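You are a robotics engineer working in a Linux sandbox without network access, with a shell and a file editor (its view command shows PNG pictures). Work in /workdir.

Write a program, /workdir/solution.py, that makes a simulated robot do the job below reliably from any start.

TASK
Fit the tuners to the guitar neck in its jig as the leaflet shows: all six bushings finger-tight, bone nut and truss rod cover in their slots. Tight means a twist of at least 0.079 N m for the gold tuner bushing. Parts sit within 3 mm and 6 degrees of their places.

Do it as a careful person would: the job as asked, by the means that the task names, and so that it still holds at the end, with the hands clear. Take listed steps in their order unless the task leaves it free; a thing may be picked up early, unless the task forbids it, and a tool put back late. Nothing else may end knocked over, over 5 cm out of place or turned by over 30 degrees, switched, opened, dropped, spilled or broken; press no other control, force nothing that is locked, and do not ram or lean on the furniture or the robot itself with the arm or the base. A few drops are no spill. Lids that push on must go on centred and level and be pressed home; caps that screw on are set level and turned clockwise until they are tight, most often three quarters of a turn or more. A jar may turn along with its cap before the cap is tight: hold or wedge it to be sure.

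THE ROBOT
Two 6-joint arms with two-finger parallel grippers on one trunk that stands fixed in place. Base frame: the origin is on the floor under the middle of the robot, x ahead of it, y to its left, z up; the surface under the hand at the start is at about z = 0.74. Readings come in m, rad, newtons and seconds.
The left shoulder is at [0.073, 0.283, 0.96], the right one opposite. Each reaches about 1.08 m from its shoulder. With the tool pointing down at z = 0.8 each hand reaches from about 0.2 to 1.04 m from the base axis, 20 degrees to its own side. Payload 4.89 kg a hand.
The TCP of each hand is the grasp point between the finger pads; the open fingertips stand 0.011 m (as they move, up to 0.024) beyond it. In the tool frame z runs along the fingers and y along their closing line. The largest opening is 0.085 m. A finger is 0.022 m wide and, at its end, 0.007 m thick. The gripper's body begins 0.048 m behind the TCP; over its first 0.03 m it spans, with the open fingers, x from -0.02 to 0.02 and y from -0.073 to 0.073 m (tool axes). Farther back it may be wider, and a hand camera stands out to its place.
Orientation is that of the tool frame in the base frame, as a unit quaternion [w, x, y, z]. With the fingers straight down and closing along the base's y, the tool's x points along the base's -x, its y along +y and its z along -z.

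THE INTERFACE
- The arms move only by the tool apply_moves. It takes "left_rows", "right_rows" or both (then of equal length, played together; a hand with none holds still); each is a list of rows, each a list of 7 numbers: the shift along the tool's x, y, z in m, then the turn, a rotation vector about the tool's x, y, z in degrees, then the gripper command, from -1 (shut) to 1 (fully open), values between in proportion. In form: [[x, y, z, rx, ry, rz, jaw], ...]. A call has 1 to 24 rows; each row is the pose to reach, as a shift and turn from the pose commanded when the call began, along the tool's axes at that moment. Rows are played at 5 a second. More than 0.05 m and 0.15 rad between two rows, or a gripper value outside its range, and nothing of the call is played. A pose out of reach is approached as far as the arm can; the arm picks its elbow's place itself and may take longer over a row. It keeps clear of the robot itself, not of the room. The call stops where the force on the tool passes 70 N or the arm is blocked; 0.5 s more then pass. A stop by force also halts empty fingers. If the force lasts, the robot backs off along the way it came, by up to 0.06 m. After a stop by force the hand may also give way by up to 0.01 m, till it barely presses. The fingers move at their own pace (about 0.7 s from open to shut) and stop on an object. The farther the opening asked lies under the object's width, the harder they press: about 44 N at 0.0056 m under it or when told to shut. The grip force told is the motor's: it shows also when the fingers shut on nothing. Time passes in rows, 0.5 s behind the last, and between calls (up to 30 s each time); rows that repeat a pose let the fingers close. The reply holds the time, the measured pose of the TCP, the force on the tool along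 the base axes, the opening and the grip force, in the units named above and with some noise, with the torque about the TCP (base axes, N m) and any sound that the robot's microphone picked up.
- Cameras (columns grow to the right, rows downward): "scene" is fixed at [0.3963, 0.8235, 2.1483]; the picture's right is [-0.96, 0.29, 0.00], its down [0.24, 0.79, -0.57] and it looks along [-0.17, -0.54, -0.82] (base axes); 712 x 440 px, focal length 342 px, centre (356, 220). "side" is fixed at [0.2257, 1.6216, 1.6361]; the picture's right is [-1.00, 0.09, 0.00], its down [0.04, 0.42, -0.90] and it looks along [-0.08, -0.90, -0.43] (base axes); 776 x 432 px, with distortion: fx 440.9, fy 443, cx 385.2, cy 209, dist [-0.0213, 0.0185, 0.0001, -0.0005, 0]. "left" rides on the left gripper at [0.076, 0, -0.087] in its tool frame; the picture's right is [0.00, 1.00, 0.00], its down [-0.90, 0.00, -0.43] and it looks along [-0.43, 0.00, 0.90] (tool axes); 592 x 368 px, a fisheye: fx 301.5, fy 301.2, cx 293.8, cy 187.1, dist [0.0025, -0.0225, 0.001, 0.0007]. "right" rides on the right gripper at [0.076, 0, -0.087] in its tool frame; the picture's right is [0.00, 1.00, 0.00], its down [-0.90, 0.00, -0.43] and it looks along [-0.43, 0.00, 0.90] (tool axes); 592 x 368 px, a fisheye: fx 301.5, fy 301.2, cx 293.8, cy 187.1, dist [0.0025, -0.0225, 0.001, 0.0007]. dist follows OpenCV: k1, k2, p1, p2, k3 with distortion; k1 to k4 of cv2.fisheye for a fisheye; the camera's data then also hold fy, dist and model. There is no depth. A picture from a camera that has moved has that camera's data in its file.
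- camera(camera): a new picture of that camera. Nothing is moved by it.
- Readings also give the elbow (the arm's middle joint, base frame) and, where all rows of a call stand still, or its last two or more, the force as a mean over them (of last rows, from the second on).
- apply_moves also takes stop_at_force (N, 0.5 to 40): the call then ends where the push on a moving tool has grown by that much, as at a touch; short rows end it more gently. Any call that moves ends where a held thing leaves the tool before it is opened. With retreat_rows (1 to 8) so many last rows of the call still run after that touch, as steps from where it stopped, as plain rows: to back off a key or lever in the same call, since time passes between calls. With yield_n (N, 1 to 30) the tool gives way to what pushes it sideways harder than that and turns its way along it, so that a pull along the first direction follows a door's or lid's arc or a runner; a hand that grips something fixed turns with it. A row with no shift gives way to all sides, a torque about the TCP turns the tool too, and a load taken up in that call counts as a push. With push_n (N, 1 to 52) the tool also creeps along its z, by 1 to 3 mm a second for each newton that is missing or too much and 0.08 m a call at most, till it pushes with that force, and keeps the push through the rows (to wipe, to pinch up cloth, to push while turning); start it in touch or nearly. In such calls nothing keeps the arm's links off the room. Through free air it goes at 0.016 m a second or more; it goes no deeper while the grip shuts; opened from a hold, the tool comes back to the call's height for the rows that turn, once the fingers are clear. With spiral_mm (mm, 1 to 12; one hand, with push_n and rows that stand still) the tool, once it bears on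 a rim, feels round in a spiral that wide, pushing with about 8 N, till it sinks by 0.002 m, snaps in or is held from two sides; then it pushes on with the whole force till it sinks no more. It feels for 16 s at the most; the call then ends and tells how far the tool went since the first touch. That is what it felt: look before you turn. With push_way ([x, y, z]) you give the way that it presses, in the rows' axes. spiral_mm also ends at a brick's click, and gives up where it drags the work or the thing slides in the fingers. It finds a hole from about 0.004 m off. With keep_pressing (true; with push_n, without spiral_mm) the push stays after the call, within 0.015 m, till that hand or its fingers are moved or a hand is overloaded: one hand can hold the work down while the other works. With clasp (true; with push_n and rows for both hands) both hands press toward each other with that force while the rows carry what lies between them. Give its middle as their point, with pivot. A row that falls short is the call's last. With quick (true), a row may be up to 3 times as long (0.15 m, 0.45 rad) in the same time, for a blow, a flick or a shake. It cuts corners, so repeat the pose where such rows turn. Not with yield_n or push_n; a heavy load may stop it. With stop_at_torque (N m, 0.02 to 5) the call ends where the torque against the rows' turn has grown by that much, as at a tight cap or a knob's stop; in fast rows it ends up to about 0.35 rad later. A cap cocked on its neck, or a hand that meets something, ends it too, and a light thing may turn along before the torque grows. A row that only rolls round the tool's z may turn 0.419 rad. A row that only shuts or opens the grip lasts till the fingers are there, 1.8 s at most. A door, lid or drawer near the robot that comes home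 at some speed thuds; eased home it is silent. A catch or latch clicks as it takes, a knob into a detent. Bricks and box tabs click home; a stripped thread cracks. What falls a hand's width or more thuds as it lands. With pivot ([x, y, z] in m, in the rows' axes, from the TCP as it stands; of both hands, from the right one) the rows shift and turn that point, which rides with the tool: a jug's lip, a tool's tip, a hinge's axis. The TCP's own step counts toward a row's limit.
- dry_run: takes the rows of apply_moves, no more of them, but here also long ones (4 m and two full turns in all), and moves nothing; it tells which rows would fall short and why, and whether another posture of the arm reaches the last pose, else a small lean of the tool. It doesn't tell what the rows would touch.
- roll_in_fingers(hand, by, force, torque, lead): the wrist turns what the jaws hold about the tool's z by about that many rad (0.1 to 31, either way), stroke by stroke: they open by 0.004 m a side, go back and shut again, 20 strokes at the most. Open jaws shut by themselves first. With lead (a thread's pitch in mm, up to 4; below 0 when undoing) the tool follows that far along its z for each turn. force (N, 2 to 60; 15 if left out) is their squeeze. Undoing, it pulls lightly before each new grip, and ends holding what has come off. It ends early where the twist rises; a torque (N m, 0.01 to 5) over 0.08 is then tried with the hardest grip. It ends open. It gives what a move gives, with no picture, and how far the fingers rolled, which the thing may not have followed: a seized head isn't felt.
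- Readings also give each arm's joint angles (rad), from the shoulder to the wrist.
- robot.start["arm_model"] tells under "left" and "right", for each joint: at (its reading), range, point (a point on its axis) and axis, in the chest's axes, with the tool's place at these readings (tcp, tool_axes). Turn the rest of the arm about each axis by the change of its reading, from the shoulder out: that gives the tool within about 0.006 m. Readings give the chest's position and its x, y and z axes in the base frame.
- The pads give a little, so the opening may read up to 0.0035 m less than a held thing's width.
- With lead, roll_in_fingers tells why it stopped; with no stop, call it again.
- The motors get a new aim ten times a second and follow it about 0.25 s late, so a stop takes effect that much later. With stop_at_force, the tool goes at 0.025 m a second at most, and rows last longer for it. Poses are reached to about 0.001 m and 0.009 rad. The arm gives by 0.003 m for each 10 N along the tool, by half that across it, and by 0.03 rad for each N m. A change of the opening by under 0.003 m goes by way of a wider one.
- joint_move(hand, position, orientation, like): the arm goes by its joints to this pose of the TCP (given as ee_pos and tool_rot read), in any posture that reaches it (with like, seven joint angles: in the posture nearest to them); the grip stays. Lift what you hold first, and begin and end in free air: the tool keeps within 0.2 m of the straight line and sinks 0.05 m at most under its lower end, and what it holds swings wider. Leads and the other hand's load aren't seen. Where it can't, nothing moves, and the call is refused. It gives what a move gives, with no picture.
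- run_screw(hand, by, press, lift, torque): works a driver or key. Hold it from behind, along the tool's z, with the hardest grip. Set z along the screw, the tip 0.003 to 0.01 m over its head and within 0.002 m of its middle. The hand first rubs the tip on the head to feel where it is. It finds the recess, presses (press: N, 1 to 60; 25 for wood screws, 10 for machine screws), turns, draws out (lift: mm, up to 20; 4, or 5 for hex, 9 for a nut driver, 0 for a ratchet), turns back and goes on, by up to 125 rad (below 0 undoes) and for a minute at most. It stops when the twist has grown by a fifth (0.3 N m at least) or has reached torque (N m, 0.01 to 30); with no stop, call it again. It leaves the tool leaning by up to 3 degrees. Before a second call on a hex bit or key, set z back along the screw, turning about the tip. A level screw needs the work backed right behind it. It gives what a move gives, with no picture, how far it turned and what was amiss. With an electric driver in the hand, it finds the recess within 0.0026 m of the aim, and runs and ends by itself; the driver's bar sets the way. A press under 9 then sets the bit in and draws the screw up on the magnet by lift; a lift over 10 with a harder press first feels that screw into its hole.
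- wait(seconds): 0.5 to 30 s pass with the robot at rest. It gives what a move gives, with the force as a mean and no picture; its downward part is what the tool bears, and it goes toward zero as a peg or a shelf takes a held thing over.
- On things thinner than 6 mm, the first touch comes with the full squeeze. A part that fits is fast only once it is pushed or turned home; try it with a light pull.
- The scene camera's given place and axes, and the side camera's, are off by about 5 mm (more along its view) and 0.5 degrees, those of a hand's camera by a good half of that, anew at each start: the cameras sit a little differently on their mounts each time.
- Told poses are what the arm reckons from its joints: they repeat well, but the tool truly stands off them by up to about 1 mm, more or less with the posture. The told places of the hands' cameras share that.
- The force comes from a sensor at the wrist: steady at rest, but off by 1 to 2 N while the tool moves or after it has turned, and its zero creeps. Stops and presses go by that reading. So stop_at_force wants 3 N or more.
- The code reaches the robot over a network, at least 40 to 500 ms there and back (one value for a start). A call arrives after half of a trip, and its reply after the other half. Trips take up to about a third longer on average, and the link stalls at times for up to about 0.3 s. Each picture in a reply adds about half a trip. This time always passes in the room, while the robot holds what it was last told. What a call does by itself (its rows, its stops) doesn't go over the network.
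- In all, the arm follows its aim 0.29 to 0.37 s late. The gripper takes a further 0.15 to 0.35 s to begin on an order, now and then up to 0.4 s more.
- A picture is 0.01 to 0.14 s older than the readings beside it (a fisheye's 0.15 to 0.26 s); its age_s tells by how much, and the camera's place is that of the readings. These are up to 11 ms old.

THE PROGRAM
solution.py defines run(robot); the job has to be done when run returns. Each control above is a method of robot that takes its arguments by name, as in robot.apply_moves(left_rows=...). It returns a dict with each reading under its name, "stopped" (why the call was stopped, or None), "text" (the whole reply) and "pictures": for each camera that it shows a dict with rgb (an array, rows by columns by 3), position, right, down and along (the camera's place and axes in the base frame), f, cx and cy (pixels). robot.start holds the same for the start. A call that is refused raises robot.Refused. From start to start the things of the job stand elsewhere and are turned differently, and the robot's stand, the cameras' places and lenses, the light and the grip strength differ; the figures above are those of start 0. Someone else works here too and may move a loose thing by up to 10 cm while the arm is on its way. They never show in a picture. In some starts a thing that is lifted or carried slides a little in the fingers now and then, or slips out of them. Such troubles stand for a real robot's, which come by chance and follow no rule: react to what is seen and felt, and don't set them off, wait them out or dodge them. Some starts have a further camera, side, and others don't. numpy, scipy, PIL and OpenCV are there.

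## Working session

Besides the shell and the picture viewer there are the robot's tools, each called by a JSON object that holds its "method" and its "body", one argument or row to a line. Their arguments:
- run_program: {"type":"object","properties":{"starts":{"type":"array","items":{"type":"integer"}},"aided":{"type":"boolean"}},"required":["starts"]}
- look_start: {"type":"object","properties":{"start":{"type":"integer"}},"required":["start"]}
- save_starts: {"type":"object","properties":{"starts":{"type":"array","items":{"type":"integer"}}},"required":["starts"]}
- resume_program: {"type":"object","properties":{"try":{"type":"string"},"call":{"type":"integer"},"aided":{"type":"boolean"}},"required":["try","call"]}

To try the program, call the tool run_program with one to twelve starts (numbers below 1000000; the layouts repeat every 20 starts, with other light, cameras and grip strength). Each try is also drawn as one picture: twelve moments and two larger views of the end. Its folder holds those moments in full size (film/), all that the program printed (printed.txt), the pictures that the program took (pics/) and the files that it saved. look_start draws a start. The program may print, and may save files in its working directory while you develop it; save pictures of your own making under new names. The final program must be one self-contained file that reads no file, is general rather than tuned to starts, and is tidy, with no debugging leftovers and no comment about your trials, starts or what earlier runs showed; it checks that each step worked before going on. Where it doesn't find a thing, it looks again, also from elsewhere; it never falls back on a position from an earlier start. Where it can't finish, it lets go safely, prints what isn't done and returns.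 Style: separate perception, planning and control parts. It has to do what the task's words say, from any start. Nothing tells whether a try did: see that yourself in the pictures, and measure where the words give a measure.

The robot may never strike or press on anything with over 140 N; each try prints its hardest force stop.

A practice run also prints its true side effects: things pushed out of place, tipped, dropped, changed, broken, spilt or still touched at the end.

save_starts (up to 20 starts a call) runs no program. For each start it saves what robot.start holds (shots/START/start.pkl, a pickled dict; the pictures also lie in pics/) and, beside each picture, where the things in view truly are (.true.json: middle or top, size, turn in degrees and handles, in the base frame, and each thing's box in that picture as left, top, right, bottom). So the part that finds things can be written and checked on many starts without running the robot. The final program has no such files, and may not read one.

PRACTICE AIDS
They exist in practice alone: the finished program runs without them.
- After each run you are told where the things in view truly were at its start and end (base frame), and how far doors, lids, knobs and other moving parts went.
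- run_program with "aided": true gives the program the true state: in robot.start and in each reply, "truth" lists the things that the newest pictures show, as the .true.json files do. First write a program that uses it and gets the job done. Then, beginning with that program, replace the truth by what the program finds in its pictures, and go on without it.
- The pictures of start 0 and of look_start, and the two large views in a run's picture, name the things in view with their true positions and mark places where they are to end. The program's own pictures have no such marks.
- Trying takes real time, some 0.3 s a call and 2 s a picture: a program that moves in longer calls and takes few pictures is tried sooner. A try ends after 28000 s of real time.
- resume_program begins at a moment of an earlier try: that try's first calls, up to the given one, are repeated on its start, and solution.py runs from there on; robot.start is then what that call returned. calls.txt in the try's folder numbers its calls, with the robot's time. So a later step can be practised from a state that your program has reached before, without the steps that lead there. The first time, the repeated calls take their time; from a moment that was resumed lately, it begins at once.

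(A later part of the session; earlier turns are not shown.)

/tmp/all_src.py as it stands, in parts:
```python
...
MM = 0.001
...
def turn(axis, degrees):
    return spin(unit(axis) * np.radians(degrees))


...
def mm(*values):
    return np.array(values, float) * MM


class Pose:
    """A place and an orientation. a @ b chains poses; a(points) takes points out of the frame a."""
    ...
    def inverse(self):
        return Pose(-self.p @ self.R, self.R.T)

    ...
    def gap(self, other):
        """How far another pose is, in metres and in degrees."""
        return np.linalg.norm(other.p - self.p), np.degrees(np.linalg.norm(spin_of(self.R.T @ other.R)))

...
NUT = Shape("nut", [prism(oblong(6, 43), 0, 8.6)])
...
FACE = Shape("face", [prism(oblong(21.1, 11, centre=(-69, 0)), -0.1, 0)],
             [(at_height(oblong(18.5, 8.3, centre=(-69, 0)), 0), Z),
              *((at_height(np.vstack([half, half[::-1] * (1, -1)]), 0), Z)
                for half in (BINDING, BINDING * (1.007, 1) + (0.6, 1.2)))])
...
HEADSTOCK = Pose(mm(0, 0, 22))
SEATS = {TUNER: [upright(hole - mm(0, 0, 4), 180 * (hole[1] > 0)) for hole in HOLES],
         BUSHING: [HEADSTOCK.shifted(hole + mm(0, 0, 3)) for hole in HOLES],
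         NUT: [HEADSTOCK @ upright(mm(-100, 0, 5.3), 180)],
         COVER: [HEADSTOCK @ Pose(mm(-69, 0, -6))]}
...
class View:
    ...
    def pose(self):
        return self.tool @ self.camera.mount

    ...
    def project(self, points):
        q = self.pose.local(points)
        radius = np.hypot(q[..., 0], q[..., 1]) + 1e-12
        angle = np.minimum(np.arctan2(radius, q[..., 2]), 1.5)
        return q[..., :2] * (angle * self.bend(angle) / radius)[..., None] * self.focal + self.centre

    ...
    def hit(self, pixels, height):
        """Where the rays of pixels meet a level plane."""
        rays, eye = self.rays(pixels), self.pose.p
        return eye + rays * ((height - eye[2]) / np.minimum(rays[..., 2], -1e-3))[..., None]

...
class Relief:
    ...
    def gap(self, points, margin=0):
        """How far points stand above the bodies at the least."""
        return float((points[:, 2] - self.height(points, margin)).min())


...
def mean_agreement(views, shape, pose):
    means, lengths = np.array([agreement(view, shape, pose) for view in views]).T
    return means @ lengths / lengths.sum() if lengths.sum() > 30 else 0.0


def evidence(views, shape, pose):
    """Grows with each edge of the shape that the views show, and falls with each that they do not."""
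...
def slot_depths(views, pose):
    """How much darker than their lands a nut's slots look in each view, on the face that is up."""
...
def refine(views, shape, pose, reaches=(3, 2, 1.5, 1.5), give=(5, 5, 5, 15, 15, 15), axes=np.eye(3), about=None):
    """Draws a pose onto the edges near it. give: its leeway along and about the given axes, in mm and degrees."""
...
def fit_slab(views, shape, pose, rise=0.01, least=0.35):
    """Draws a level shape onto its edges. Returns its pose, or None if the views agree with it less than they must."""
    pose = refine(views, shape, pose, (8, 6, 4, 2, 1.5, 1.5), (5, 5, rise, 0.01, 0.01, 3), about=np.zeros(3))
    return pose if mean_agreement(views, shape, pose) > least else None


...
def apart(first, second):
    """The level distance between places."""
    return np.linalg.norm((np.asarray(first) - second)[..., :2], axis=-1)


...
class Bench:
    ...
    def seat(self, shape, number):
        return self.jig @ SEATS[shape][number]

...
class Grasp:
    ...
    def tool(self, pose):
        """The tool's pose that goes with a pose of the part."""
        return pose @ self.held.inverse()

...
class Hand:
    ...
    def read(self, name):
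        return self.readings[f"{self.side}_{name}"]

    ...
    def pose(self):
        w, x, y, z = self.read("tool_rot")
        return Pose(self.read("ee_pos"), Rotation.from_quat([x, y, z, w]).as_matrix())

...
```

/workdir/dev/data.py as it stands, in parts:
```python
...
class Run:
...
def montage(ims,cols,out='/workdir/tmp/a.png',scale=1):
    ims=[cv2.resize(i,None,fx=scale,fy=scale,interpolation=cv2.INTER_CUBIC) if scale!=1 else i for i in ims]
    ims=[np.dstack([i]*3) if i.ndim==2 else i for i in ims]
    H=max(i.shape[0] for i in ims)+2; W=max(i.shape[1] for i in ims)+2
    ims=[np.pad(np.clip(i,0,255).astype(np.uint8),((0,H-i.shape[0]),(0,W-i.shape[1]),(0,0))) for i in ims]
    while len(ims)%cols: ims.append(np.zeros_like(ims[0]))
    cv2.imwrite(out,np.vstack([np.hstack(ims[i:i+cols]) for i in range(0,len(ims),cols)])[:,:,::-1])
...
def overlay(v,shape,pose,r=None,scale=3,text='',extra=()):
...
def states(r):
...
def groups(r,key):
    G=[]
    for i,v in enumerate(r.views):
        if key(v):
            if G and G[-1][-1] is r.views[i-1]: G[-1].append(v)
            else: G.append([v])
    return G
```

```bash
cd /workdir && cat src/h3_neck.py src/i_run.py dev/rec.py dev/resume.py dev/report.py dev/build.sh dev/data.py
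```

```text
class NeckFitter:
    """Moves the neck with the right hand, as the left hand's camera guides it."""

    HOLD = Pose(mm(-270, 0, 6), DOWN)  # the tool in the neck's frame, where the neck is in balance

    def __init__(self, observer):
        self.observer, self.bench, self.hand = observer, observer.bench, observer.right

    def advance(self):
        """Lays the neck on the jig over its six tuners; one that lies badly there goes back on its board."""
        bench = self.bench
        if not any(bench.over_jig(corner) for corner in bench.neck(NECK.corners)):
            if not all(self.observer.inspect(TUNER, range(len(HOLES)), self.observer.left)):
                raise Setback("a tuner has come out of its seat")
            seat = self.find_seat()
            self.lower(self.pick(), seat)
        self.observer.gauge = None
        bench.neck_fitted = self.lies_right()
        if not bench.neck_fitted:
            self.put_back(self.pick())
            raise Setback("the neck did not lie in its place on the jig")

    def look_along(self, neck):
        """Views along a neck at a pose, from toward its heel. The last is from above the place to hold it."""
        above = (neck @ self.HOLD).backed(0.06)
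        return [self.observer.look_from(self.hand, above.shifted(-back * neck.R[:, 0])) for back in (0.12, 0)]

    def find_seat(self):
        """Where the neck is to lie: its headstock in the left camera's measure, its middle in the right camera's."""
        seat = self.bench.jig @ HEADSTOCK
        plank = fit_slab(self.look_along(seat), PLANK, self.bench.jig)
        if not plank:
            raise Setback("the jig's plank is not in sight")
        along = seat.p - plank(self.HOLD.p)
        return upright(seat.p, np.degrees(np.arctan2(along[1], along[0])))

    def locate(self):
        """Measures the neck where it lies, and leaves the hand above its middle."""
        bench, observer = self.bench, self.observer
        for _ in range(3):
            views = observer.look(self.hand, bench.neck.p, FROM_TWO_SIDES)
            neck = fit_headstock(views, bench.neck, (9, 9, 9, 3, 0.3, 9))
            if neck := neck and fit_fretboard(self.look_along(neck), neck):
                bench.neck = neck
                return neck
            bench.neck = observer.find_neck(bench.neck)
        raise Setback("the neck cannot be measured")

    def pick(self):
        """Takes up the neck and returns the grasp."""
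        hand, neck = self.hand, self.locate()
        tool, opening = neck @ self.HOLD, 80 * MM
        hand.grip(opening)
        hand.settle(tool.backed(0.04))
        if hand.feel(tool.backed(-0.01), 5, 2.5 * MM):  # closing fingers grow longer, so there must be room under them
            tool = hand.pose.backed(0.011)
        hand.go(tool)
        near = tool.gap(neck @ self.HOLD)[0] < 0.012
        if near:
            hand.grip(0)
        if not (near and hand.holds(50 * MM)):
            hand.let_go(opening)
            raise Setback("the fingers have missed the neck")
        hand.grasp, self.bench.neck = Grasp(hand, NECK, tool.inverse() @ neck, 50 * MM, opening), None
        hand.go(hand.aim.shifted(HOVER * Z), step=0.005)
        return hand.grasp

    def watch(self, grasp):
        """Measures the held neck, its headstock by the left camera and its middle by the right. Returns its pose."""
        hand, bench = self.hand, self.bench
        expected = bench.neck = hand.pose @ grasp.held
        views = self.observer.look(self.observer.left, expected.p, [(-20, 10, 15, 0.17), (60, 20, 12, 0.17)])
        bench.neck = None
        hand.check_hold()
        head = (fit_headstock(views, expected, (9, 9, 9, 2, 3, 3))
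                or find_headstock(views, expected, (0.25, 0.2), range(-6, 7, 2), mm(0, -12, 12)))
        if not head:
            raise Setback("the headstock of the held neck is not in sight")
        middle = expected(self.HOLD.p * X)
        neck = Pose(head.p, swing(expected.R[:, 0], head.p - middle) @ expected.R)
        neck = fit_fretboard([hand.look()], neck) or neck
        grasp.held = hand.pose.inverse() @ neck
        return neck

    def lower(self, grasp, seat):
        """Brings the held neck over the posts and lets it down on the tuners, stirring it if it sticks."""
        hand, above = self.hand, seat.shifted(Z * 0.042)
        self.observer.move(hand, grasp.tool(above), pace=0.4)
        for _ in range(3):
            off = apart(self.watch(grasp).p, above.p)
            hand.settle(grasp.tool(above))
            if off < 1 * MM:
                break
        for reach in mm(1, 1.6, 2.2, 0):
            hand.feel(grasp.tool(seat).shifted(-Z * 2 * MM))
            if self.watch(grasp).p[2] - seat.p[2] < 3.5 * MM:
                self.bench.neck = seat
                hand.let_go(grasp.opening)
                return
            here = hand.aim
            hand.play([here.shifted(reach * turn(Z, degrees) @ X) for degrees in range(0, 720, 45)] + [here] * 2)
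        raise Setback("the neck does not go down over the tuners")

    def lies_right(self):
        """Whether the headstock is down on the tuners and the heel lies over the middle of the jig."""
        seat = self.bench.jig @ HEADSTOCK
        neck = fit_headstock(self.observer.look(self.observer.left, seat.p, FROM_THREE_SIDES), seat, (4, 4, 4, 3, 1, 2))
        if not neck or apart(neck.p, seat.p) > 4 * MM or abs(neck.p[2] - seat.p[2]) > 2 * MM or neck.tilt > 4:
            return False
        self.bench.neck, views = neck, self.look_along(seat)
        neck, plank = fit_fretboard(views, neck), fit_slab(views, PLANK, self.bench.jig)
        return bool(neck and plank and abs(plank.local(neck(mm(-350, 0, 0)))[1]) < 3 * MM)

    def put_back(self, grasp):
        """Lays the held neck back on its board."""
        hand, bench = self.hand, self.bench
        self.observer.move(hand, grasp.tool(bench.board).shifted(Z * 0.02), pace=0.4)
        hand.feel(grasp.tool(bench.board).shifted(-Z * 0.025))
        bench.neck = hand.pose @ grasp.held
        hand.let_go(grasp.opening)

    def recover(self, grasp):
        """After a setback: lays the neck back if the hand still holds it, or looks where it has fallen."""
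        hand, bench = self.hand, self.bench
        bench.neck, self.observer.gauge = hand.pose @ grasp.held, None
        self.observer.park(self.observer.left)
        if hand.holds(grasp.width):
            bench.neck = None
            hand.go(hand.pose.shifted(Z * HOVER), step=0.004)
            self.put_back(grasp)
        else:
            hand.let_go(grasp.opening)
            bench.neck = self.observer.find_neck(bench.neck)


# ======================================================================================================================
# The job
# ======================================================================================================================

class Step:
    """A step of the job: a test of whether it is done, an action that takes it further, and the rounds left for it."""

    def __init__(self, name, done, action, rounds):
        self.name, self.done, self.action, self.rounds = name, done, action, rounds


class Job:
    """The leaflet's steps. Each round goes to the first of them that is not done."""

    def __init__(self, robot):
        self.observer = Observer(robot)
        self.parts, self.neck = PartFitter(self.observer), NeckFitter(self.observer)
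        bench, self.checked = self.observer.bench, False

        def part_step(name, shape, tally, rounds):
            return Step(name, lambda: len(tally[shape]) == len(SEATS[shape]), lambda: self.parts.advance(shape), rounds)

        self.steps = [Step("the look over the bench", lambda: bench.surveyed, self.observer.survey, 4),
                      part_step("the tuners", TUNER, bench.filled, 36),
                      Step("the neck", lambda: bench.neck_fitted, self.neck.advance, 10),
                      part_step("the bushings", BUSHING, bench.fast, 48),
                      part_step("the bone nut", NUT, bench.fast, 18),
                      part_step("the truss rod cover", COVER, bench.fast, 18),
                      Step("the last check", lambda: self.checked, self.check, 4)]

    def check(self):
        """Looks whether the nut is still in its slot after the work beside it."""
        self.checked = all(self.observer.inspect(NUT, [0]))

    def undone(self):
        return [step for step in self.steps if not step.done()]

    def recover(self):
        """Deals with what a setback has left in a hand, or taken from it. Tells whether there was anything."""
        grasps = [hand.grasp for hand in self.observer.hands if hand.grasp]
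        for grasp in grasps:
            (self.neck if grasp.shape is NECK else self.parts).recover(grasp)
        return bool(grasps)

    @staticmethod
    def attempt(name, action):
        try:
            action()
        except Setback as setback:
            print(f"Setback with {name}: {setback}")

    def run(self):
        while (step := next(iter(self.undone()), None)) and step.rounds > 0:
            step.rounds -= 1
            self.attempt(step.name, lambda: self.recover() or step.action())
        for _ in range(2):
            self.attempt("putting down", self.recover)
        for hand in self.observer.hands:
            self.attempt("clearing the hands", functools.partial(self.observer.park, hand))
        left = [step.name for step in self.undone()]
        print("Not done: " + ", ".join(left) if left else "All is fitted.")


def run(robot):
    Job(robot).run()

# ---------------- development only ----------------
import pickle, io, base64, time as _time, traceback as _tb
np.set_printoptions(precision=4,suppress=True,linewidth=200)
_T=open('trace.txt','w',buffering=1)
class Rec:
    def __init__(s,robot):
        s._r=robot; s.start=dict(robot.start); s.start['pictures']=dict(s.start.get('pictures',{})); s.n=0
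        for h in('left','right'):
            if h not in s.start['pictures']: s.start['pictures'][h]=robot.camera(camera=h)['pictures'][h]; s.n+=1
        s.Refused=robot.Refused; s.last=dict(robot.start); s.tag=''; s.truth=robot.start.get('truth'); s.f=open('log.pkl','wb'); s.depth=0; s.pics=0
    def say(s,*a):
        print('%7.1f #%-4d'%(s.last['time'],s.n),' '*s.depth,*a,file=_T)
    def __getattr__(s,name):
        f=getattr(s._r,name)
        def g(**kw):
            r=f(**kw); s.n+=1
            if name=='camera':
                d={k:v for k,v in s.last.items() if k not in('pictures','arm_model','text','truth')}
                s.pics+=1
                d.update(side=kw['camera'],tag=s.tag,truth=r.get('truth'),call=s.n,pic={k:v for k,v in r['pictures'][kw['camera']].items() if k!='rgb'},mount=(lambda m:(m.p,m.R))(getattr(s.job.observer,kw['camera']).camera.mount))
                s.truth=r.get('truth'); pickle.dump(d,s.f); s.f.flush(); s.say('. camera',kw['camera'],'view',s.pics-1)
            elif name!='dry_run':
                s.last=r; h=kw.get('hand') or ('left' if 'left_rows' in kw else 'right')
                notes=[l for l in r['text'].split('\n') if any(w in l for w in('reach','short','sound','heard','thud','spiral','rolled','slid','left the'))]
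                opt={k:v for k,v in kw.items() if 'rows' not in k and v is not False and k!='push_way'}
                s.say('.',name,h,len(kw.get(h+'_rows',[])),opt or '','p',np.array(r[h+'_ee_pos']),'F',r[h+'_wrist_force'],'o %.4f'%r[h+'_opening'],r['stopped'] or '',*notes)
            return r
        return g
_SH={s.name:s for s in(TUNER,BUSHING,NUT,COVER,NECK)}
def _fmt(x):
    if isinstance(x,Pose): return 'P(%s yaw %.1f tilt %.1f)'%(x.p,x.yaw,x.tilt)
    if isinstance(x,Shape): return x.name
    if isinstance(x,Hand): return x.side
    if isinstance(x,Lead): return 'Lead(%s %s s%.2f %s)'%(x.shape.name if x.shape else None,_fmt(x.pose) if x.shape else x.place,x.strength,x.kind[0].name)
    if isinstance(x,Grasp): return 'Grasp(%s %s held %s z%s w%.1f o%.1f c%.2f)'%(x.hand.side,x.shape.name,x.held.p/MM,x.held.R[:,2].round(2),x.width/MM,x.opening/MM,x.cost)
    if isinstance(x,View): return 'V'
    if isinstance(x,(list,tuple)): return '['+', '.join(map(_fmt,x))+']'
    if isinstance(x,(Relief,Bench,Camera)): return '_'
    if isinstance(x,float): return '%.4f'%x
    return str(x)
_R=[None]
def _truth(place,r=0.03):
    T=_R[0].truth or []
    return ['%s %s yaw %s tilt %s'%(t['name'],np.array(t['centre']),t.get('yaw'),t.get('tilt')) for t in T if apart(t['centre'],place)<r and any(k in t['name'] for k in('tuner','bushing','bone','cover','neck')) and 'jig' not in t['name']]
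def _wrap(owner,name,method=True,post=None,quiet=False):
    f=owner[name] if isinstance(owner,dict) else getattr(owner,name)
    def g(*a,**k):
        R=_R[0]; t=_time.process_time(); args=', '.join(map(_fmt,a[1 if method else 0:]))
        if not quiet: R.say('>',name,args)
        R.depth+=2; old=R.tag; R.tag=old+'/'+name
        try: r=f(*a,**k)
        except Setback as e:
            R.depth-=2; R.tag=old; R.say('!',name,e); raise
        R.depth-=2; R.tag=old
        if r is not None or quiet: R.say('<',name,args if quiet else '','=',_fmt(r),'cpu %.1f'%(_time.process_time()-t))
        if post: post(R,r,*a)
        return r
    if isinstance(owner,dict): owner[name]=g
    else: setattr(owner,name,g)
def _post_find(R,r,*a): R.say('  middle',r.place,'TRUTH',_truth(r.place,0.015))
def _post_inspect(R,r,self,shape,numbers,*a):
    for p,n in zip(r,numbers):
        s=self.bench.seat(shape,n)
        R.say('  off',n,p and (p(shape.middle)-s(shape.middle))/MM,p and 'deg %.1f tilt %.1f'%(p.gap(s)[1],p.tilt),'seat',s(shape.middle),'TRUTH',[t for t in _truth(s.p,0.015) if t.split(' [')[0].endswith(shape.name) or shape.name+' ' in t and (shape is BUSHING or 'bushing' not in t)])
def _post_jig(R,r,self,*a): R.say('  jig',_fmt(self.bench.jig))
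def _post_survey(R,r,self):
    b=self.bench; R.say('jig',_fmt(b.jig),'tray',_fmt(b.tray),'neck',_fmt(b.neck),'leaflet',len(b.leaflet))
    for l in b.leads[:24]: R.say('  ',_fmt(l))
def _post_study(R,r,self,views,place):
    for l in self.leads:
        if apart(l.place,place)<0.06: R.say('  ',_fmt(l))
for _o,_ns in((Observer,'overlook sweep find_neck calibrate look_round'),(PartFitter,'fetch pick insert feel_in set_down recover press tighten reach_for_hexagon'),(NeckFitter,'advance find_seat locate pick watch lower lies_right put_back recover'),(Hand,'let_go')):
    for _n in _ns.split(): _wrap(_o,_n)
_wrap(Observer,'find',post=_post_find); _wrap(Observer,'inspect',post=_post_inspect); _wrap(Observer,'survey',post=_post_survey); _wrap(Bench,'study',post=_post_study); _wrap(Observer,'measure_jig',post=_post_jig)
for _n in 'plan_handling fit_headstock fit_fretboard fit_slab plausible locate'.split(): _wrap(globals(),_n,method=False,quiet=True)
class _P(pickle.Pickler):
    def persistent_id(s,o):
        if isinstance(o,Shape): return 'S'+o.name
        if isinstance(o,Hand): return 'H'+o.side
        if isinstance(o,type) and o.__module__==Pose.__module__: return 'C'+o.__name__
class _U(pickle.Unpickler):
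    def persistent_load(s,i): return _SH[i[1:]] if i[0]=='S' else getattr(s.job.observer,i[1:]) if i[0]=='H' else globals()[i[1:]]
def _state(job):
    f=job.observer; b=io.BytesIO()
    _P(b).dump(dict(bench=f.bench.__dict__,parts=dict(shunned=job.parts.shunned,origin=job.parts.origin),observer=dict(sweeps=f.sweeps,gauge=f.gauge),hands={h.side:{k:v for k,v in h.__dict__.items() if k not in('robot','readings')} for h in f.hands}))
    return b.getvalue()
RESUME=None; SHORT=False; STOP=None; SETUP=None
def run(robot):
    R=_R[0]=Rec(robot); t0=_time.time()
    if RESUME:
        u=_U(io.BytesIO(base64.b64decode(RESUME))); global Arm
        keep=Arm
        class Arm:
            def __init__(s,*a): pass
        job=u.job=Job(R); Arm=keep; st=u.load(); bench=job.observer.bench
        for k in('filled','fast'): getattr(bench,k).update(st['bench'].pop(k))
        bench.__dict__.update(st['bench']); job.parts.__dict__.update(st['parts']); job.observer.__dict__.update(st['observer'])
        for h in job.observer.hands: h.__dict__.update(st['hands'][h.side])
        R.n=RESUME_N+R.n
    else: job=Job(R)
    R.job=job; rec=job.recover; cp=open('states.pkl','wb'); bench=job.observer.bench
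    def recover():
        pickle.dump((R.n,_state(job)),cp); cp.flush(); R.say('CHECKPOINT',R.n,{s.name:(len(v),len(bench.fast[s])) for s,v in bench.filled.items()})
        if STOP and STOP(job): raise StopIteration
        return rec()
    job.recover=recover
    if SHORT:
        tighten=job.parts.tighten
        job.parts.tighten=lambda n: tighten(n) if len(bench.fast[BUSHING])<SHORT-1 else bench.fast[BUSHING].add(n)
    if SETUP: SETUP(job,R)
    try: job.run()
    except StopIteration: print('stopped early')
    except Exception: _tb.print_exc(file=_T); print(_tb.format_exc()[-1500:])
    print('sim %.0f s, calls %d, pics %d, cpu %.0f, real %.0f'%(R.last['time'],R.n,R.pics,_time.process_time(),_time.time()-t0))
"""resume.py folder call -> writes /tmp/res.py"""
import sys,pickle,base64
f=open(sys.argv[1]+'/states.pkl','rb'); S={}
while True:
    try: n,s=pickle.load(f); S[n]=s
    except EOFError: break
n=int(sys.argv[2]); open('/tmp/res.py','w').write('RESUME=%r\nRESUME_N=%d\n'%(base64.b64encode(S[n]).decode(),n)); print(list(S))
"""report.py <run number> : setbacks and notable events of each try"""
import sys,glob,re
for n in sys.argv[1:]:
  for f in sorted(glob.glob('/workdir/runs/%03d_start*'%int(n)),key=lambda f:int(f.split('start')[-1])):
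    T=open(f+'/trace.txt').read().split('\n'); print('==',f.split('/')[-1],'layout',int(f.split('start')[-1])%20,'end',T[-2][:14],'spirals',sum('spiral_mm' in l for l in T),'setdowns',sum('> set_down' in l for l in T),'finds',sum('> find ' in l for l in T),'studies',sum('> study' in l for l in T))
    last=None
    for l in T:
        m=re.match(r'\s*([\d.]+) #(\d+)\s+! (\w+) (.*)',l)
        if m and (m[2],m[4])!=last: print('   ',m[1],'#'+m[2],m[3],m[4][:150]); last=(m[2],m[4])
        if 'thud' in l or 'left the' in l and ' . ' in l or 'Error' in l: print('   ',l.strip()[:20],'...',l[-150:])
#!/bin/bash
cd /workdir; cat src/*.py dev/rec.py "$@" > solution.py; python -c "import ast;ast.parse(open('solution.py').read())"
import pickle,glob,sys,os,re,time
sys.path.insert(0,'/workdir')
def load_src():
    g={}
    src=''.join(open(f).read() for f in sorted(glob.glob('/workdir/src/*.py')))
    open('/tmp/all_src.py','w').write(src)
    exec(compile(src,'/tmp/all_src.py','exec'),g); return g
globals().update(load_src())
np.set_printoptions(precision=3,suppress=True,linewidth=220)
def rpose(d,h):
    q=d[h+'_tool_rot']; return Pose(d[h+'_ee_pos'],Rotation.from_quat([*q[1:],q[0]]).as_matrix())
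class Run:
    def __init__(s,folder):
        s.folder=folder; s.start=int(folder.split('start')[-1]); s.log=[]; f=open(folder+'/log.pkl','rb')
        while True:
            try: x=pickle.load(f)
            except EOFError: break
            s.log+=x if isinstance(x,list) else [x]
        files=sorted([f for f in glob.glob(folder+'/pics/*.png') if not os.path.basename(f).startswith('000_')],key=lambda f:int(os.path.basename(f).split('_')[0]))
        files=files[-len(s.log):] if len(files)>len(s.log) else files
        s.cams={}; s.views=[]
        for d,f in zip(s.log,files):
            h=d['side']; pic=dict(d['pic'],rgb=cv2.imread(f)[:,:,::-1].copy()); t=rpose(d,h)
            if h not in s.cams: s.cams[h]=Camera(pic,t)
            cam=s.cams[h]
            if 'mount' in d: cam=Camera(pic,t); cam.mount=Pose(*d['mount'])
            v=View(pic,t,d[h+'_opening'],cam); v.tag=d['tag']; v.side=h; v.truth=d['truth']; v.file=f; v.d=d; s.views.append(v)
        c=folder+'/cal.pkl'
        if os.path.exists(c):
            for h,(p,R) in pickle.load(open(c,'rb')).items():
                if h in s.cams: s.cams[h].mount=Pose(p,R)
    def get(s,tag,side=None): return [v for v in s.views if v.tag.startswith(tag) and side in(None,v.side)]
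    def things(s,views=None):
        T={}
        for v in views or s.get('survey')+s.get('block')+s.get('calib'):
            for t in v.truth or []: T[(t['name'],tuple(t['centre']))]=t
        return list(T.values())
    def thing(s,key):
        r=[t for t in s.things(s.views) if key in t['name']]; return r[0] if r else None
SETS=sorted(glob.glob('/workdir/runs/00[789]_start*'),key=lambda f:int(f.split('start')[-1]))
def montage(ims,cols,out='/workdir/tmp/a.png',scale=1):
    ims=[cv2.resize(i,None,fx=scale,fy=scale,interpolation=cv2.INTER_CUBIC) if scale!=1 else i for i in ims]
    ims=[np.dstack([i]*3) if i.ndim==2 else i for i in ims]
    H=max(i.shape[0] for i in ims)+2; W=max(i.shape[1] for i in ims)+2
    ims=[np.pad(np.clip(i,0,255).astype(np.uint8),((0,H-i.shape[0]),(0,W-i.shape[1]),(0,0))) for i in ims]
    while len(ims)%cols: ims.append(np.zeros_like(ims[0]))
    cv2.imwrite(out,np.vstack([np.hstack(ims[i:i+cols]) for i in range(0,len(ims),cols)])[:,:,::-1])
def label(im,text):
    im=np.ascontiguousarray(np.clip(im,0,255).astype(np.uint8)); cv2.putText(im,text,(2,11),0,0.4,(0,255,255),1); return im
def crop(v,p,r=40):
    u=np.round(v.project(np.array(p))).astype(int); im=np.pad(v.rgb,((r,r),(r,r),(0,0))); u=np.clip(u,0,[591,367])
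    return im[u[1]:u[1]+2*r,u[0]:u[0]+2*r]
def overlay(v,shape,pose,r=None,scale=3,text='',extra=()):
    c=v.project(pose(shape.middle)); r=r or int(shape.radius*v.focal[0]/np.linalg.norm(pose.p-v.pose.p)*1.25)+3
    u=np.clip(np.round(c).astype(int),0,[591,367]); im=np.pad(v.rgb,((r,r),(r,r),(0,0)))[u[1]:u[1]+2*r,u[0]:u[0]+2*r]
    im=cv2.resize(im,None,fx=scale,fy=scale,interpolation=cv2.INTER_CUBIC); im=np.ascontiguousarray((255*(im/255.)**0.8).astype(np.uint8))
    for (sh,po),col in zip([(shape,pose),*extra],[(0,255,255),(255,0,255),(0,255,0)]*9):
        _,px,_,_=trace(v,sh,po)
        for q in (px-u+r+0.5)*scale-0.5:
            x,y=np.round(q).astype(int)
            if 0<=x<im.shape[1] and 0<=y<im.shape[0]: im[y,x]=col
    return label(im,text)
SH={'tuner':TUNER,'bushing':BUSHING,'nut':NUT,'cover':COVER}
def pairs(r):
    for a,b in zip(r.views,r.views[1:]):
        if a.tag.startswith('top') and b.tag.startswith('pre'):
            _,k,x,y=a.tag.split(); c=np.array([float(x),float(y)])
            ts=[t for t in b.truth if t['name'].endswith(k) and np.linalg.norm(t['centre'][:2]-c)<0.004]
            if ts: yield k,ts[0],a,b
def yawerr(k,pose,t):
    if k=='tuner': return (pose.yaw-t['yaw']+180)%360-180
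    p=60 if k=='bushing' else 180
    return (pose.yaw-t['yaw']+p/2)%p-p/2
def states(r):
    f=open(r.folder+'/states.pkl','rb'); S={}
    class U(pickle.Unpickler):
        def persistent_load(s,i): return {x.name:x for x in(TUNER,BUSHING,NUT,COVER,NECK)}[i[1:]] if i[0]=='S' else None if i[0]=='H' else globals()[i[1:]]
    import io
    while True:
        try: n,s=pickle.load(f)
        except EOFError: break
        b=Bench(); b.__dict__.update(U(io.BytesIO(s)).load()['bench']); S[n]=b
    return S
def groups(r,key):
    G=[]
    for i,v in enumerate(r.views):
        if key(v):
            if G and G[-1][-1] is r.views[i-1]: G[-1].append(v)
            else: G.append([v])
    return G
```

```bash
cd /workdir && cat dev/t_nut.py && time python dev/t_nut.py 023 024 2>&1 | tail -80
```

```text
exec(open('/workdir/dev/data.py').read())
A=[];N=[]
for f in sorted(sum((glob.glob('/workdir/runs/%s_start*'%n) for n in sys.argv[1:]),[])):
    r=Run(f)
    if len(r.views)<30: continue
    S=states(r)
    for g in groups(r,lambda v:v.tag.endswith('/find')):
        g=g[-3:]
        if len(g)<3 or (r.start==21 and 760<g[0].d['call']<830): continue
        T=[t for t in g[-1].truth if 'nut' in t['name']]
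        if not T: continue
        t=T[0]; c=np.array(t['centre'])
        k=g[1].hit(g[1].project(g[1].pose.p+g[1].tool.R@turn(Y,-8)@Z*0.16),0.757)
        if apart(k,c)>0.02: continue
        b=S[max(n for n in S if n<=g[0].d['call'])]
        V=sorted(g,key=lambda v:-unit(v.pose.p-c)[2]); gr=b.ground(c)
        sc,q=locate(V,NUT,c,gr); alt=max(polish(V,NUT,q.turned(turn(q.R[:,1],k),q(NUT.middle)),gr)[0] for k in(90,180,270))
        print(r.start,'true',t['tilt'],'fit %.0f'%q.tilt,q.R[:,2].round(1),((q(NUT.middle)-c)/MM).round(1),'score %.0f alt %.0f'%(sc,alt),'a %.2f'%mean_agreement(V,NUT,q),np.round(list(slot_depths(V,q)),2),plausible(V,NUT,q))
    for g in groups(r,lambda v:v.tag.endswith('/inspect')):
        b=S[max(n for n in S if n<=g[0].d['call'])]
        if not b.neck_fitted or len(g)<2: continue
        V=g[:2]; j=fit_slab(V,FACE,b.jig@HEADSTOCK,rise=3,least=0.3)
        if not j: continue
        seat=j@HEADSTOCK.inverse()@SEATS[NUT][0]
        aim=V[0].hit(V[0].project(V[0].pose.p+V[0].tool.R@turn(Y,-12)@Z*0.15),0.805)
        if apart(aim,seat.p)>0.04: continue
        T=[t for t in V[-1].truth if 'nut' in t['name'] and apart(t['centre'],seat.p)<0.01]
        p=find_seated(V,NUT,seat)
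        if T and p: A.append([*(p(NUT.middle)-seat(NUT.middle))/MM,mean_agreement(V,NUT,p),max(slot_depths(V,p))])
        elif T or p: print('   SEATED WRONG',r.start,g[0].d['call'],T,p)
        else: N.append(0)
A=np.array(A); print(len(A),len(N),A.mean(0),A.std(0),A.min(0),A.max(0))
20 true 0 fit 0 [-0. -0.  1.] [-1.1 -0.1  0.2] score 458 alt 243 a 0.57 [0.47 0.46 0.17] True
24 true 0 fit 0 [ 0. -0.  1.] [-1.1 -0.2  0.2] score 520 alt 220 a 0.58 [0.45 0.43 0.34] True
26 true 0 fit 0 [-0.  0.  1.] [-0.6 -0.   0.3] score 489 alt 234 a 0.60 [0.31 0.27 0.22] True
28 true 0 fit 0 [-0. -0.  1.] [ 0.2 -0.3  0.2] score 422 alt 174 a 0.52 [0.36 0.29 0.18] True
29 true 0 fit 0 [-0.  0.  1.] [-0.8 -0.1  0.2] score 501 alt 199 a 0.56 [0.38 0.38 0.43] True
31 true 0 fit 0 [-0.  0.  1.] [-0.  -0.1  0.3] score 553 alt 253 a 0.62 [0.42 0.37 0.34] True
32 true 0 fit 0 [0. 0. 1.] [-0.5  0.6  0.3] score 523 alt 223 a 0.58 [0.4  0.38 0.31] True
34 true 0 fit 0 [ 0. -0.  1.] [-0.9 -0.1  0.2] score 481 alt 182 a 0.53 [0.31 0.29 0.4 ] True
36 true 0 fit 0 [ 0. -0.  1.] [-0.5 -0.   0.2] score 491 alt 195 a 0.55 [0.4  0.29 0.36] True
39 true 0 fit 0 [-0.  0.  1.] [-0.3 -0.2  0.3] score 405 alt 170 a 0.52 [0.25 0.21 0.26] True
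   SEATED WRONG 39 672 [{'name': 'slotted bone nut', 'centre': [0.7, -0.056, 0.805], 'size': [0.006, 0.043, 0.009], 'yaw': -90.0, 'tilt': 0, 'foot_top_z': [0.8, 0.809]}] None
21 true 0 fit 5 [-0.1 -0.   1. ] [ 0.7 -0.4  0.7] score 415 alt 253 a 0.70 [0.43 0.23 0.21] True
21 true 90 fit 90 [ 0.7  0.7 -0. ] [ 1.1 -0.3  0.1] score 404 alt 241 a 0.68 [0.17 0.19 0.06] True
21 true 180 fit 180 [ 0.  0. -1.] [ 0.7 -1.   0.5] score 307 alt 254 a 0.70 [] True
21 true 90 fit 90 [ 0.7 -0.7  0. ] [ 1.2 -0.2  0. ] score 365 alt 231 a 0.66 [0.21 0.16 0.02] True
21 true 90 fit 90 [ 0.9 -0.3  0. ] [ 0.9 -0.1  0.1] score 402 alt 261 a 0.59 [0.23 0.15 0.2 ] True
21 true 90 fit 90 [-0.6 -0.8  0. ] [ 1.  -0.6  0.2] score 518 alt 209 a 0.63 [0.31 0.24 0.25] True
22 true 0 fit 0 [-0.  0.  1.] [ 0.  -0.7  0.2] score 480 alt 203 a 0.56 [0.4  0.24 0.4 ] True
23 true 0 fit 0 [ 0. -0.  1.] [-0.3 -0.   0.2] score 540 alt 238 a 0.61 [0.44 0.33 0.35] True
24 true 0 fit 0 [-0.  0.  1.] [-1.1 -0.2  0.2] score 556 alt 257 a 0.63 [0.42 0.39 0.44] True
   SEATED WRONG 24 649 [{'name': 'slotted bone nut', 'centre': [0.701, -0.006, 0.805], 'size': [0.006, 0.043, 0.009], 'yaw': -90.0, 'tilt': 0, 'foot_top_z': [0.8, 0.809]}] None
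25 true 0 fit 0 [-0.  0.  1.] [-0.6 -0.5  0.2] score 514 alt 214 a 0.57 [0.35 0.32 0.38] True
26 true 0 fit 0 [-0.  0.  1.] [ 0.  -0.   0.3] score 488 alt 217 a 0.58 [0.33 0.29 0.24] True
27 true 0 fit 0 [-0.  0.  1.] [-0.7 -0.   0.3] score 538 alt 242 a 0.61 [0.41 0.33 0.3 ] True
30 true 0 fit 0 [ 0. -0.  1.] [-0.4  0.7  0.2] score 469 alt 178 a 0.53 [0.44 0.43 0.27] True
33 true 0 fit 0 [0. 0. 1.] [-0.1  0.2  0.2] score 516 alt 216 a 0.57 [0.44 0.43 0.34] True
35 true 0 fit 0 [ 0. -0.  1.] [-0.4 -0.5  0.3] score 519 alt 219 a 0.58 [0.36 0.34 0.46] True
38 true 0 fit 0 [-0.  0.  1.] [0.2 0.3 0.3] score 512 alt 211 a 0.57 [0.4  0.41 0.33] True
43 0 [ 0.413  0.269 -0.604  0.627  0.331] [0.583 0.378 0.715 0.079 0.056] [-1.023 -0.647 -1.877  0.428  0.151] [1.687 2.028 0.926 0.753 0.45 ]
real	0m46.931s
user	0m44.317s
sys	0m1.734s
```

```bash
cd /workdir && cat > /tmp/t5.py <<'E'
exec(open('/workdir/dev/data.py').read())
for f,call in (('runs/023_start39',672),('runs/024_start24',649)):
    r=Run(f); S=states(r)
    g=[g for g in groups(r,lambda v:v.tag.endswith('/inspect')) if g[0].d['call']==call][0]
    b=S[max(n for n in S if n<=call)]; V=g[:2]; print(V[0].tag)
    j=fit_slab(V,FACE,b.jig@HEADSTOCK,rise=3,least=0.3); seat=j@HEADSTOCK.inverse()@SEATS[NUT][0]
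    for along in mm(0,-3.5,3.5,-7,7):
        p=refine(V,NUT,seat@Pose(Y*along),(4,3,2,1.5,1.5),(2,2,2,4,0.3,8),seat.R)
        print(seat.R.T@(p(NUT.middle)-seat(NUT.middle))/MM,p.gap(seat)[1],evidence(V,NUT,p),mean_agreement(V,NUT,p),list(slot_depths(V,p)))
E
python /tmp/t5.py
```

```text
/inspect
[-2.673  0.231  1.879] 0.5564777393168016 312.85242242699155 0.6076164574731654 [np.float64(0.2810626507049445), np.float64(0.19721277741886034)]
[-2.57  -3.329  1.796] 1.348246801586197 77.62619531576317 0.5212358786620588 [np.float64(-0.2674027222807762), np.float64(-0.14895611667186825)]
[-2.662  0.325  1.855] 0.6330559082920717 312.51596577798233 0.6028211232252775 [np.float64(0.2713177543420202), np.float64(0.21240458155386754)]
[-2.507 -8.23   1.768] 1.0557655189454387 59.649494606020724 0.4725242568781135 [np.float64(0.017064319776723735), np.float64(-0.030470541238252213)]
[-2.704  4.883  1.848] 0.9144187212835435 61.86290491579217 0.49738797234408716 [np.float64(-0.02634883654736786), np.float64(-0.10549064006275355)]
/inspect
[-2.282  0.674  1.444] 0.6060381726325093 273.6790547074611 0.6098923351922892 [np.float64(0.379762118066473), np.float64(0.07971773963967044)]
[-2.188 -2.715  1.387] 1.6116501177081584 95.40093627538263 0.5557284925784162 [np.float64(-0.38195374587772557), np.float64(-0.046764894462995255)]
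[-2.304  0.883  1.491] 0.5545380018060544 301.898892524698 0.6163799970085733 [np.float64(0.4145115692705912), np.float64(0.14165020020199037)]
[-2.152 -8.007  1.411] 0.6656951304838972 80.83176061720985 0.5194830702175475 [np.float64(0.00808960388094393), np.float64(-0.1443460938343364)]
[-2.343  4.887  1.472] 0.5415723629728881 63.68345118333653 0.501353599602351 [np.float64(-0.22800089549173652), np.float64(-0.2984943028062266)]
```

```bash
cd /workdir && cat > /tmp/t6.py <<'E'
exec(open('/workdir/dev/data.py').read())
C=[]
for f in sorted(glob.glob('/workdir/runs/02[34]_start*')):
    r=Run(f)
    if len(r.views)<30: continue
    S=states(r)
    for g in groups(r,lambda v:v.tag.endswith('/inspect')):
        b=S[max(n for n in S if n<=g[0].d['call'])]
        if not b.neck_fitted or len(g)<2: continue
        V=g[:2]; j=fit_slab(V,FACE,b.jig@HEADSTOCK,rise=3,least=0.3)
        if not j: continue
        seat=j@HEADSTOCK.inverse()@SEATS[NUT][0]
        aim=V[0].hit(V[0].project(V[0].pose.p+V[0].tool.R@turn(Y,-12)@Z*0.15),0.805)
        if apart(aim,seat.p)>0.04: continue
        T=[t for t in V[-1].truth if 'nut' in t['name'] and apart(t['centre'],seat.p)<0.01]
        if T: C.append((r.start,V,seat))
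for reaches,give in (((4,3,2,1.5,1.5),(2,2,2,4,0.3,8)),((4,3,2,1.5,1.5),(0.1,2,2,4,0.3,8)),((3,2,1.5,1.5),(0.1,2,0.3,2,0.1,1)),((2,2,1.5,1.5),(0.1,2,1,2,0.1,1)),((2,2,1.5,1.5),(1,2,1,2,0.1,1))):
    A=[]
    for s,V,seat in C:
        p=max((refine(V,NUT,seat@Pose(Y*a),reaches,give,seat.R) for a in mm(0,-3.5,3.5,-7,7)),key=lambda p:evidence(V,NUT,p))
        A.append([*seat.R.T@(p(NUT.middle)-seat(NUT.middle))/MM,mean_agreement(V,NUT,p),max(slot_depths(V,p))])
    A=np.array(A); print(reaches,give,'\n',A.mean(0),A.std(0),A.min(0),A.max(0))
ims=[]
for s,V,seat in [c for c in C if c[0] in (39,24)][:4]:
    for v in V: ims.append(overlay(v,NUT,seat,scale=3,text=str(s)))
montage(ims,4)
E
python /tmp/t6.py
```

```text
(4, 3, 2, 1.5, 1.5) (2, 2, 2, 4, 0.3, 8) 
 [-0.369  0.419 -0.502  0.626  0.331] [0.589 0.575 0.844 0.078 0.056] [-2.673 -1.02  -1.877  0.428  0.151] [0.647 1.687 1.879 0.753 0.45 ]
(4, 3, 2, 1.5, 1.5) (0.1, 2, 2, 4, 0.3, 8) 
 [-0.09   0.114 -0.839  0.604  0.314] [0.098 1.59  0.71  0.102 0.064] [-0.329 -6.798 -1.846  0.296  0.152] [0.103 1.687 0.655 0.745 0.443]
(3, 2, 1.5, 1.5) (0.1, 2, 0.3, 2, 0.1, 1) 
 [-0.134  0.215 -0.505  0.585  0.334] [0.111 1.249 0.507 0.111 0.058] [-0.398 -7.07  -1.298  0.27   0.231] [0.091 1.706 0.445 0.723 0.46 ]
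(2, 2, 1.5, 1.5) (0.1, 2, 1, 2, 0.1, 1) 
 [-0.096  0.26  -0.646  0.597  0.319] [0.102 1.234 0.672 0.105 0.07 ] [-0.33  -6.762 -1.641  0.298  0.068] [0.102 1.867 0.734 0.734 0.46 ]
(2, 2, 1.5, 1.5) (1, 2, 1, 2, 0.1, 1) 
 [-0.256  0.238 -0.471  0.615  0.322] [0.428 1.207 0.765 0.094 0.066] [-1.847 -6.531 -2.139  0.294  0.078] [0.665 1.811 0.988 0.741 0.462]
```

View /workdir/tmp/a.png

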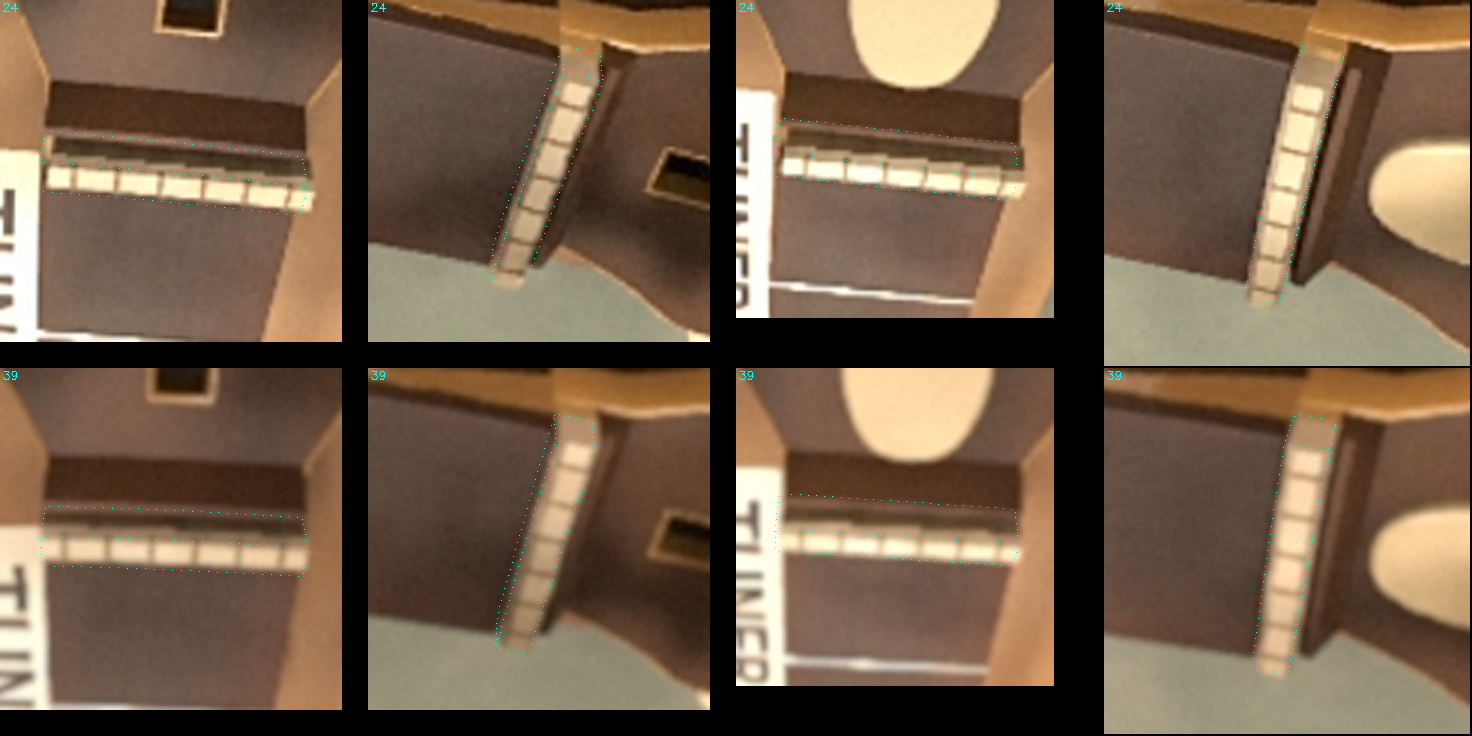

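```bash
cd /workdir && grep -n "CHECKPOINT\|! " runs/024_start37/trace.txt | head -40 | cut -c1-200; echo; grep -n "fell short" runs/024_start37/trace.txt | head -3 | cut -c1-150; n=$(grep -n "fell short" runs/024_start37/trace.txt | head -1 | cut -d: -f1); sed -n "$((n-8)),$((n+16))p" runs/024_start37/trace.txt | cut -c1-330
```

```text
1:    0.0 #0     CHECKPOINT 0 {'tuner': (0, 0), 'bushing': (0, 0), 'nut': (0, 0), 'cover': (0, 0)}
104:   65.7 #49    CHECKPOINT 49 {'tuner': (0, 0), 'bushing': (0, 0), 'nut': (0, 0), 'cover': (0, 0)}
186:  127.1 #83    CHECKPOINT 83 {'tuner': (1, 0), 'bushing': (0, 0), 'nut': (0, 0), 'cover': (0, 0)}
216:  149.9 #96      ! insert the left hand was stopped: stopped in row 13 (left hand): the held thing left the tool; the commanded pose is now the measured one
217:  149.9 #96    ! fetch the left hand was stopped: stopped in row 13 (left hand): the held thing left the tool; the commanded pose is now the measured one
218:  149.9 #96    CHECKPOINT 96 {'tuner': (1, 0), 'bushing': (0, 0), 'nut': (0, 0), 'cover': (0, 0)}
229:  158.4 #103   CHECKPOINT 103 {'tuner': (1, 0), 'bushing': (0, 0), 'nut': (0, 0), 'cover': (0, 0)}
315:  217.3 #138   CHECKPOINT 138 {'tuner': (2, 0), 'bushing': (0, 0), 'nut': (0, 0), 'cover': (0, 0)}
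367:  256.5 #160   CHECKPOINT 160 {'tuner': (3, 0), 'bushing': (0, 0), 'nut': (0, 0), 'cover': (0, 0)}
418:  297.1 #182   CHECKPOINT 182 {'tuner': (4, 0), 'bushing': (0, 0), 'nut': (0, 0), 'cover': (0, 0)}
649:  445.2 #276   CHECKPOINT 276 {'tuner': (5, 0), 'bushing': (0, 0), 'nut': (0, 0), 'cover': (0, 0)}
953:  658.9 #422     ! find no tuner is in sight
954:  658.9 #422   ! fetch no tuner is in sight
955:  658.9 #422   CHECKPOINT 422 {'tuner': (5, 0), 'bushing': (0, 0), 'nut': (0, 0), 'cover': (0, 0)}
960:  669.3 #424     ! find the right hand fell short of its goal
961:  669.3 #424   ! fetch the right hand fell short of its goal
962:  669.3 #424   CHECKPOINT 424 {'tuner': (5, 0), 'bushing': (0, 0), 'nut': (0, 0), 'cover': (0, 0)}
966:  670.2 #425     ! find the right hand fell short of its goal
967:  670.2 #425   ! fetch the right hand fell short of its goal
968:  670.2 #425   CHECKPOINT 425 {'tuner': (5, 0), 'bushing': (0, 0), 'nut': (0, 0), 'cover': (0, 0)}
972:  671.2 #426     ! find the right hand fell short of its goal
973:  671.2 #426   ! fetch the right hand fell short of its goal
974:  671.2 #426   CHECKPOINT 426 {'tuner': (5, 0), 'bushing': (0, 0), 'nut': (0, 0), 'cover': (0, 0)}
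978:  672.2 #427     ! find the right hand fell short of its goal
979:  672.2 #427   ! fetch the right hand fell short of its goal
980:  672.2 #427   CHECKPOINT 427 {'tuner': (5, 0), 'bushing': (0, 0), 'nut': (0, 0), 'cover': (0, 0)}
984:  673.1 #428     ! find the right hand fell short of its goal
985:  673.1 #428   ! fetch the right hand fell short of its goal
986:  673.1 #428   CHECKPOINT 428 {'tuner': (5, 0), 'bushing': (0, 0), 'nut': (0, 0), 'cover': (0, 0)}
990:  674.1 #429     ! find the right hand fell short of its goal
991:  674.1 #429   ! fetch the right hand fell short of its goal
992:  674.1 #429   CHECKPOINT 429 {'tuner': (5, 0), 'bushing': (0, 0), 'nut': (0, 0), 'cover': (0, 0)}
996:  675.0 #430     ! find the right hand fell short of its goal
997:  675.0 #430   ! fetch the right hand fell short of its goal
998:  675.0 #430   CHECKPOINT 430 {'tuner': (5, 0), 'bushing': (0, 0), 'nut': (0, 0), 'cover': (0, 0)}
1002:  676.0 #431     ! find the right hand fell short of its goal
1003:  676.0 #431   ! fetch the right hand fell short of its goal
1004:  676.0 #431   CHECKPOINT 431 {'tuner': (5, 0), 'bushing': (0, 0), 'nut': (0, 0), 'cover': (0, 0)}
1008:  677.0 #432     ! find the right hand fell short of its goal
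1009:  677.0 #432   ! fetch the right hand fell short of its goal

960:  669.3 #424     ! find the right hand fell short of its goal
961:  669.3 #424   ! fetch the right hand fell short of its goal
966:  670.2 #425     ! find the right hand fell short of its goal
  658.9 #422         < plausible [V, V, V], cover, P([ 0.4758 -0.079   0.7805] yaw 82.8 tilt 48.0) = False cpu 0.0
  658.9 #422     ! find no tuner is in sight
  658.9 #422   ! fetch no tuner is in sight
  658.9 #422   CHECKPOINT 422 {'tuner': (5, 0), 'bushing': (0, 0), 'nut': (0, 0), 'cover': (0, 0)}
  658.9 #422   > fetch tuner
  658.9 #422     > find tuner
  665.0 #423       . apply_moves left 19 {'quick': True} p [0.4192 0.5498 1.0005] F [-3.4, -7.8, 2.4] o 0.0849 
  669.3 #424       . apply_moves right 19 {'quick': True} p [0.2229 0.1996 0.823 ] F [-1.8, 0.4, 0.8] o 0.0851  right hand out of reach, approached as far as the arm can: row 17 (row 17: the arm would meet the other arm; short by 0.013 m and 0.017 rad)
  669.3 #424     ! find the right hand fell short of its goal
  669.3 #424   ! fetch the right hand fell short of its goal
  669.3 #424   CHECKPOINT 424 {'tuner': (5, 0), 'bushing': (0, 0), 'nut': (0, 0), 'cover': (0, 0)}
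  669.3 #424   > fetch tuner
  669.3 #424     > find tuner
  670.2 #425       . apply_moves right 3 {'quick': True} p [0.2232 0.2006 0.8227] F [-0.8, -0.1, 0.8] o 0.0851  right hand out of reach, approached as far as the arm can: row 1 (row 1: the arm would meet the other arm; short by 0.012 m and 0.017 rad)
  670.2 #425     ! find the right hand fell short of its goal
  670.2 #425   ! fetch the right hand fell short of its goal
  670.2 #425   CHECKPOINT 425 {'tuner': (5, 0), 'bushing': (0, 0), 'nut': (0, 0), 'cover': (0, 0)}
  670.2 #425   > fetch tuner
  670.2 #425     > find tuner
  671.2 #426       . apply_moves right 3 {'quick': True} p [0.2232 0.2007 0.8228] F [-0.9, 0.0, 1.0] o 0.0851  right hand out of reach, approached as far as the arm can: row 1 (row 1: the arm would meet the other arm; short by 0.012 m and 0.017 rad)
  671.2 #426     ! find the right hand fell short of its goal
  671.2 #426   ! fetch the right hand fell short of its goal
  671.2 #426   CHECKPOINT 426 {'tuner': (5, 0), 'bushing': (0, 0), 'nut': (0, 0), 'cover': (0, 0)}
  671.2 #426   > fetch tuner
  671.2 #426     > find tuner
```

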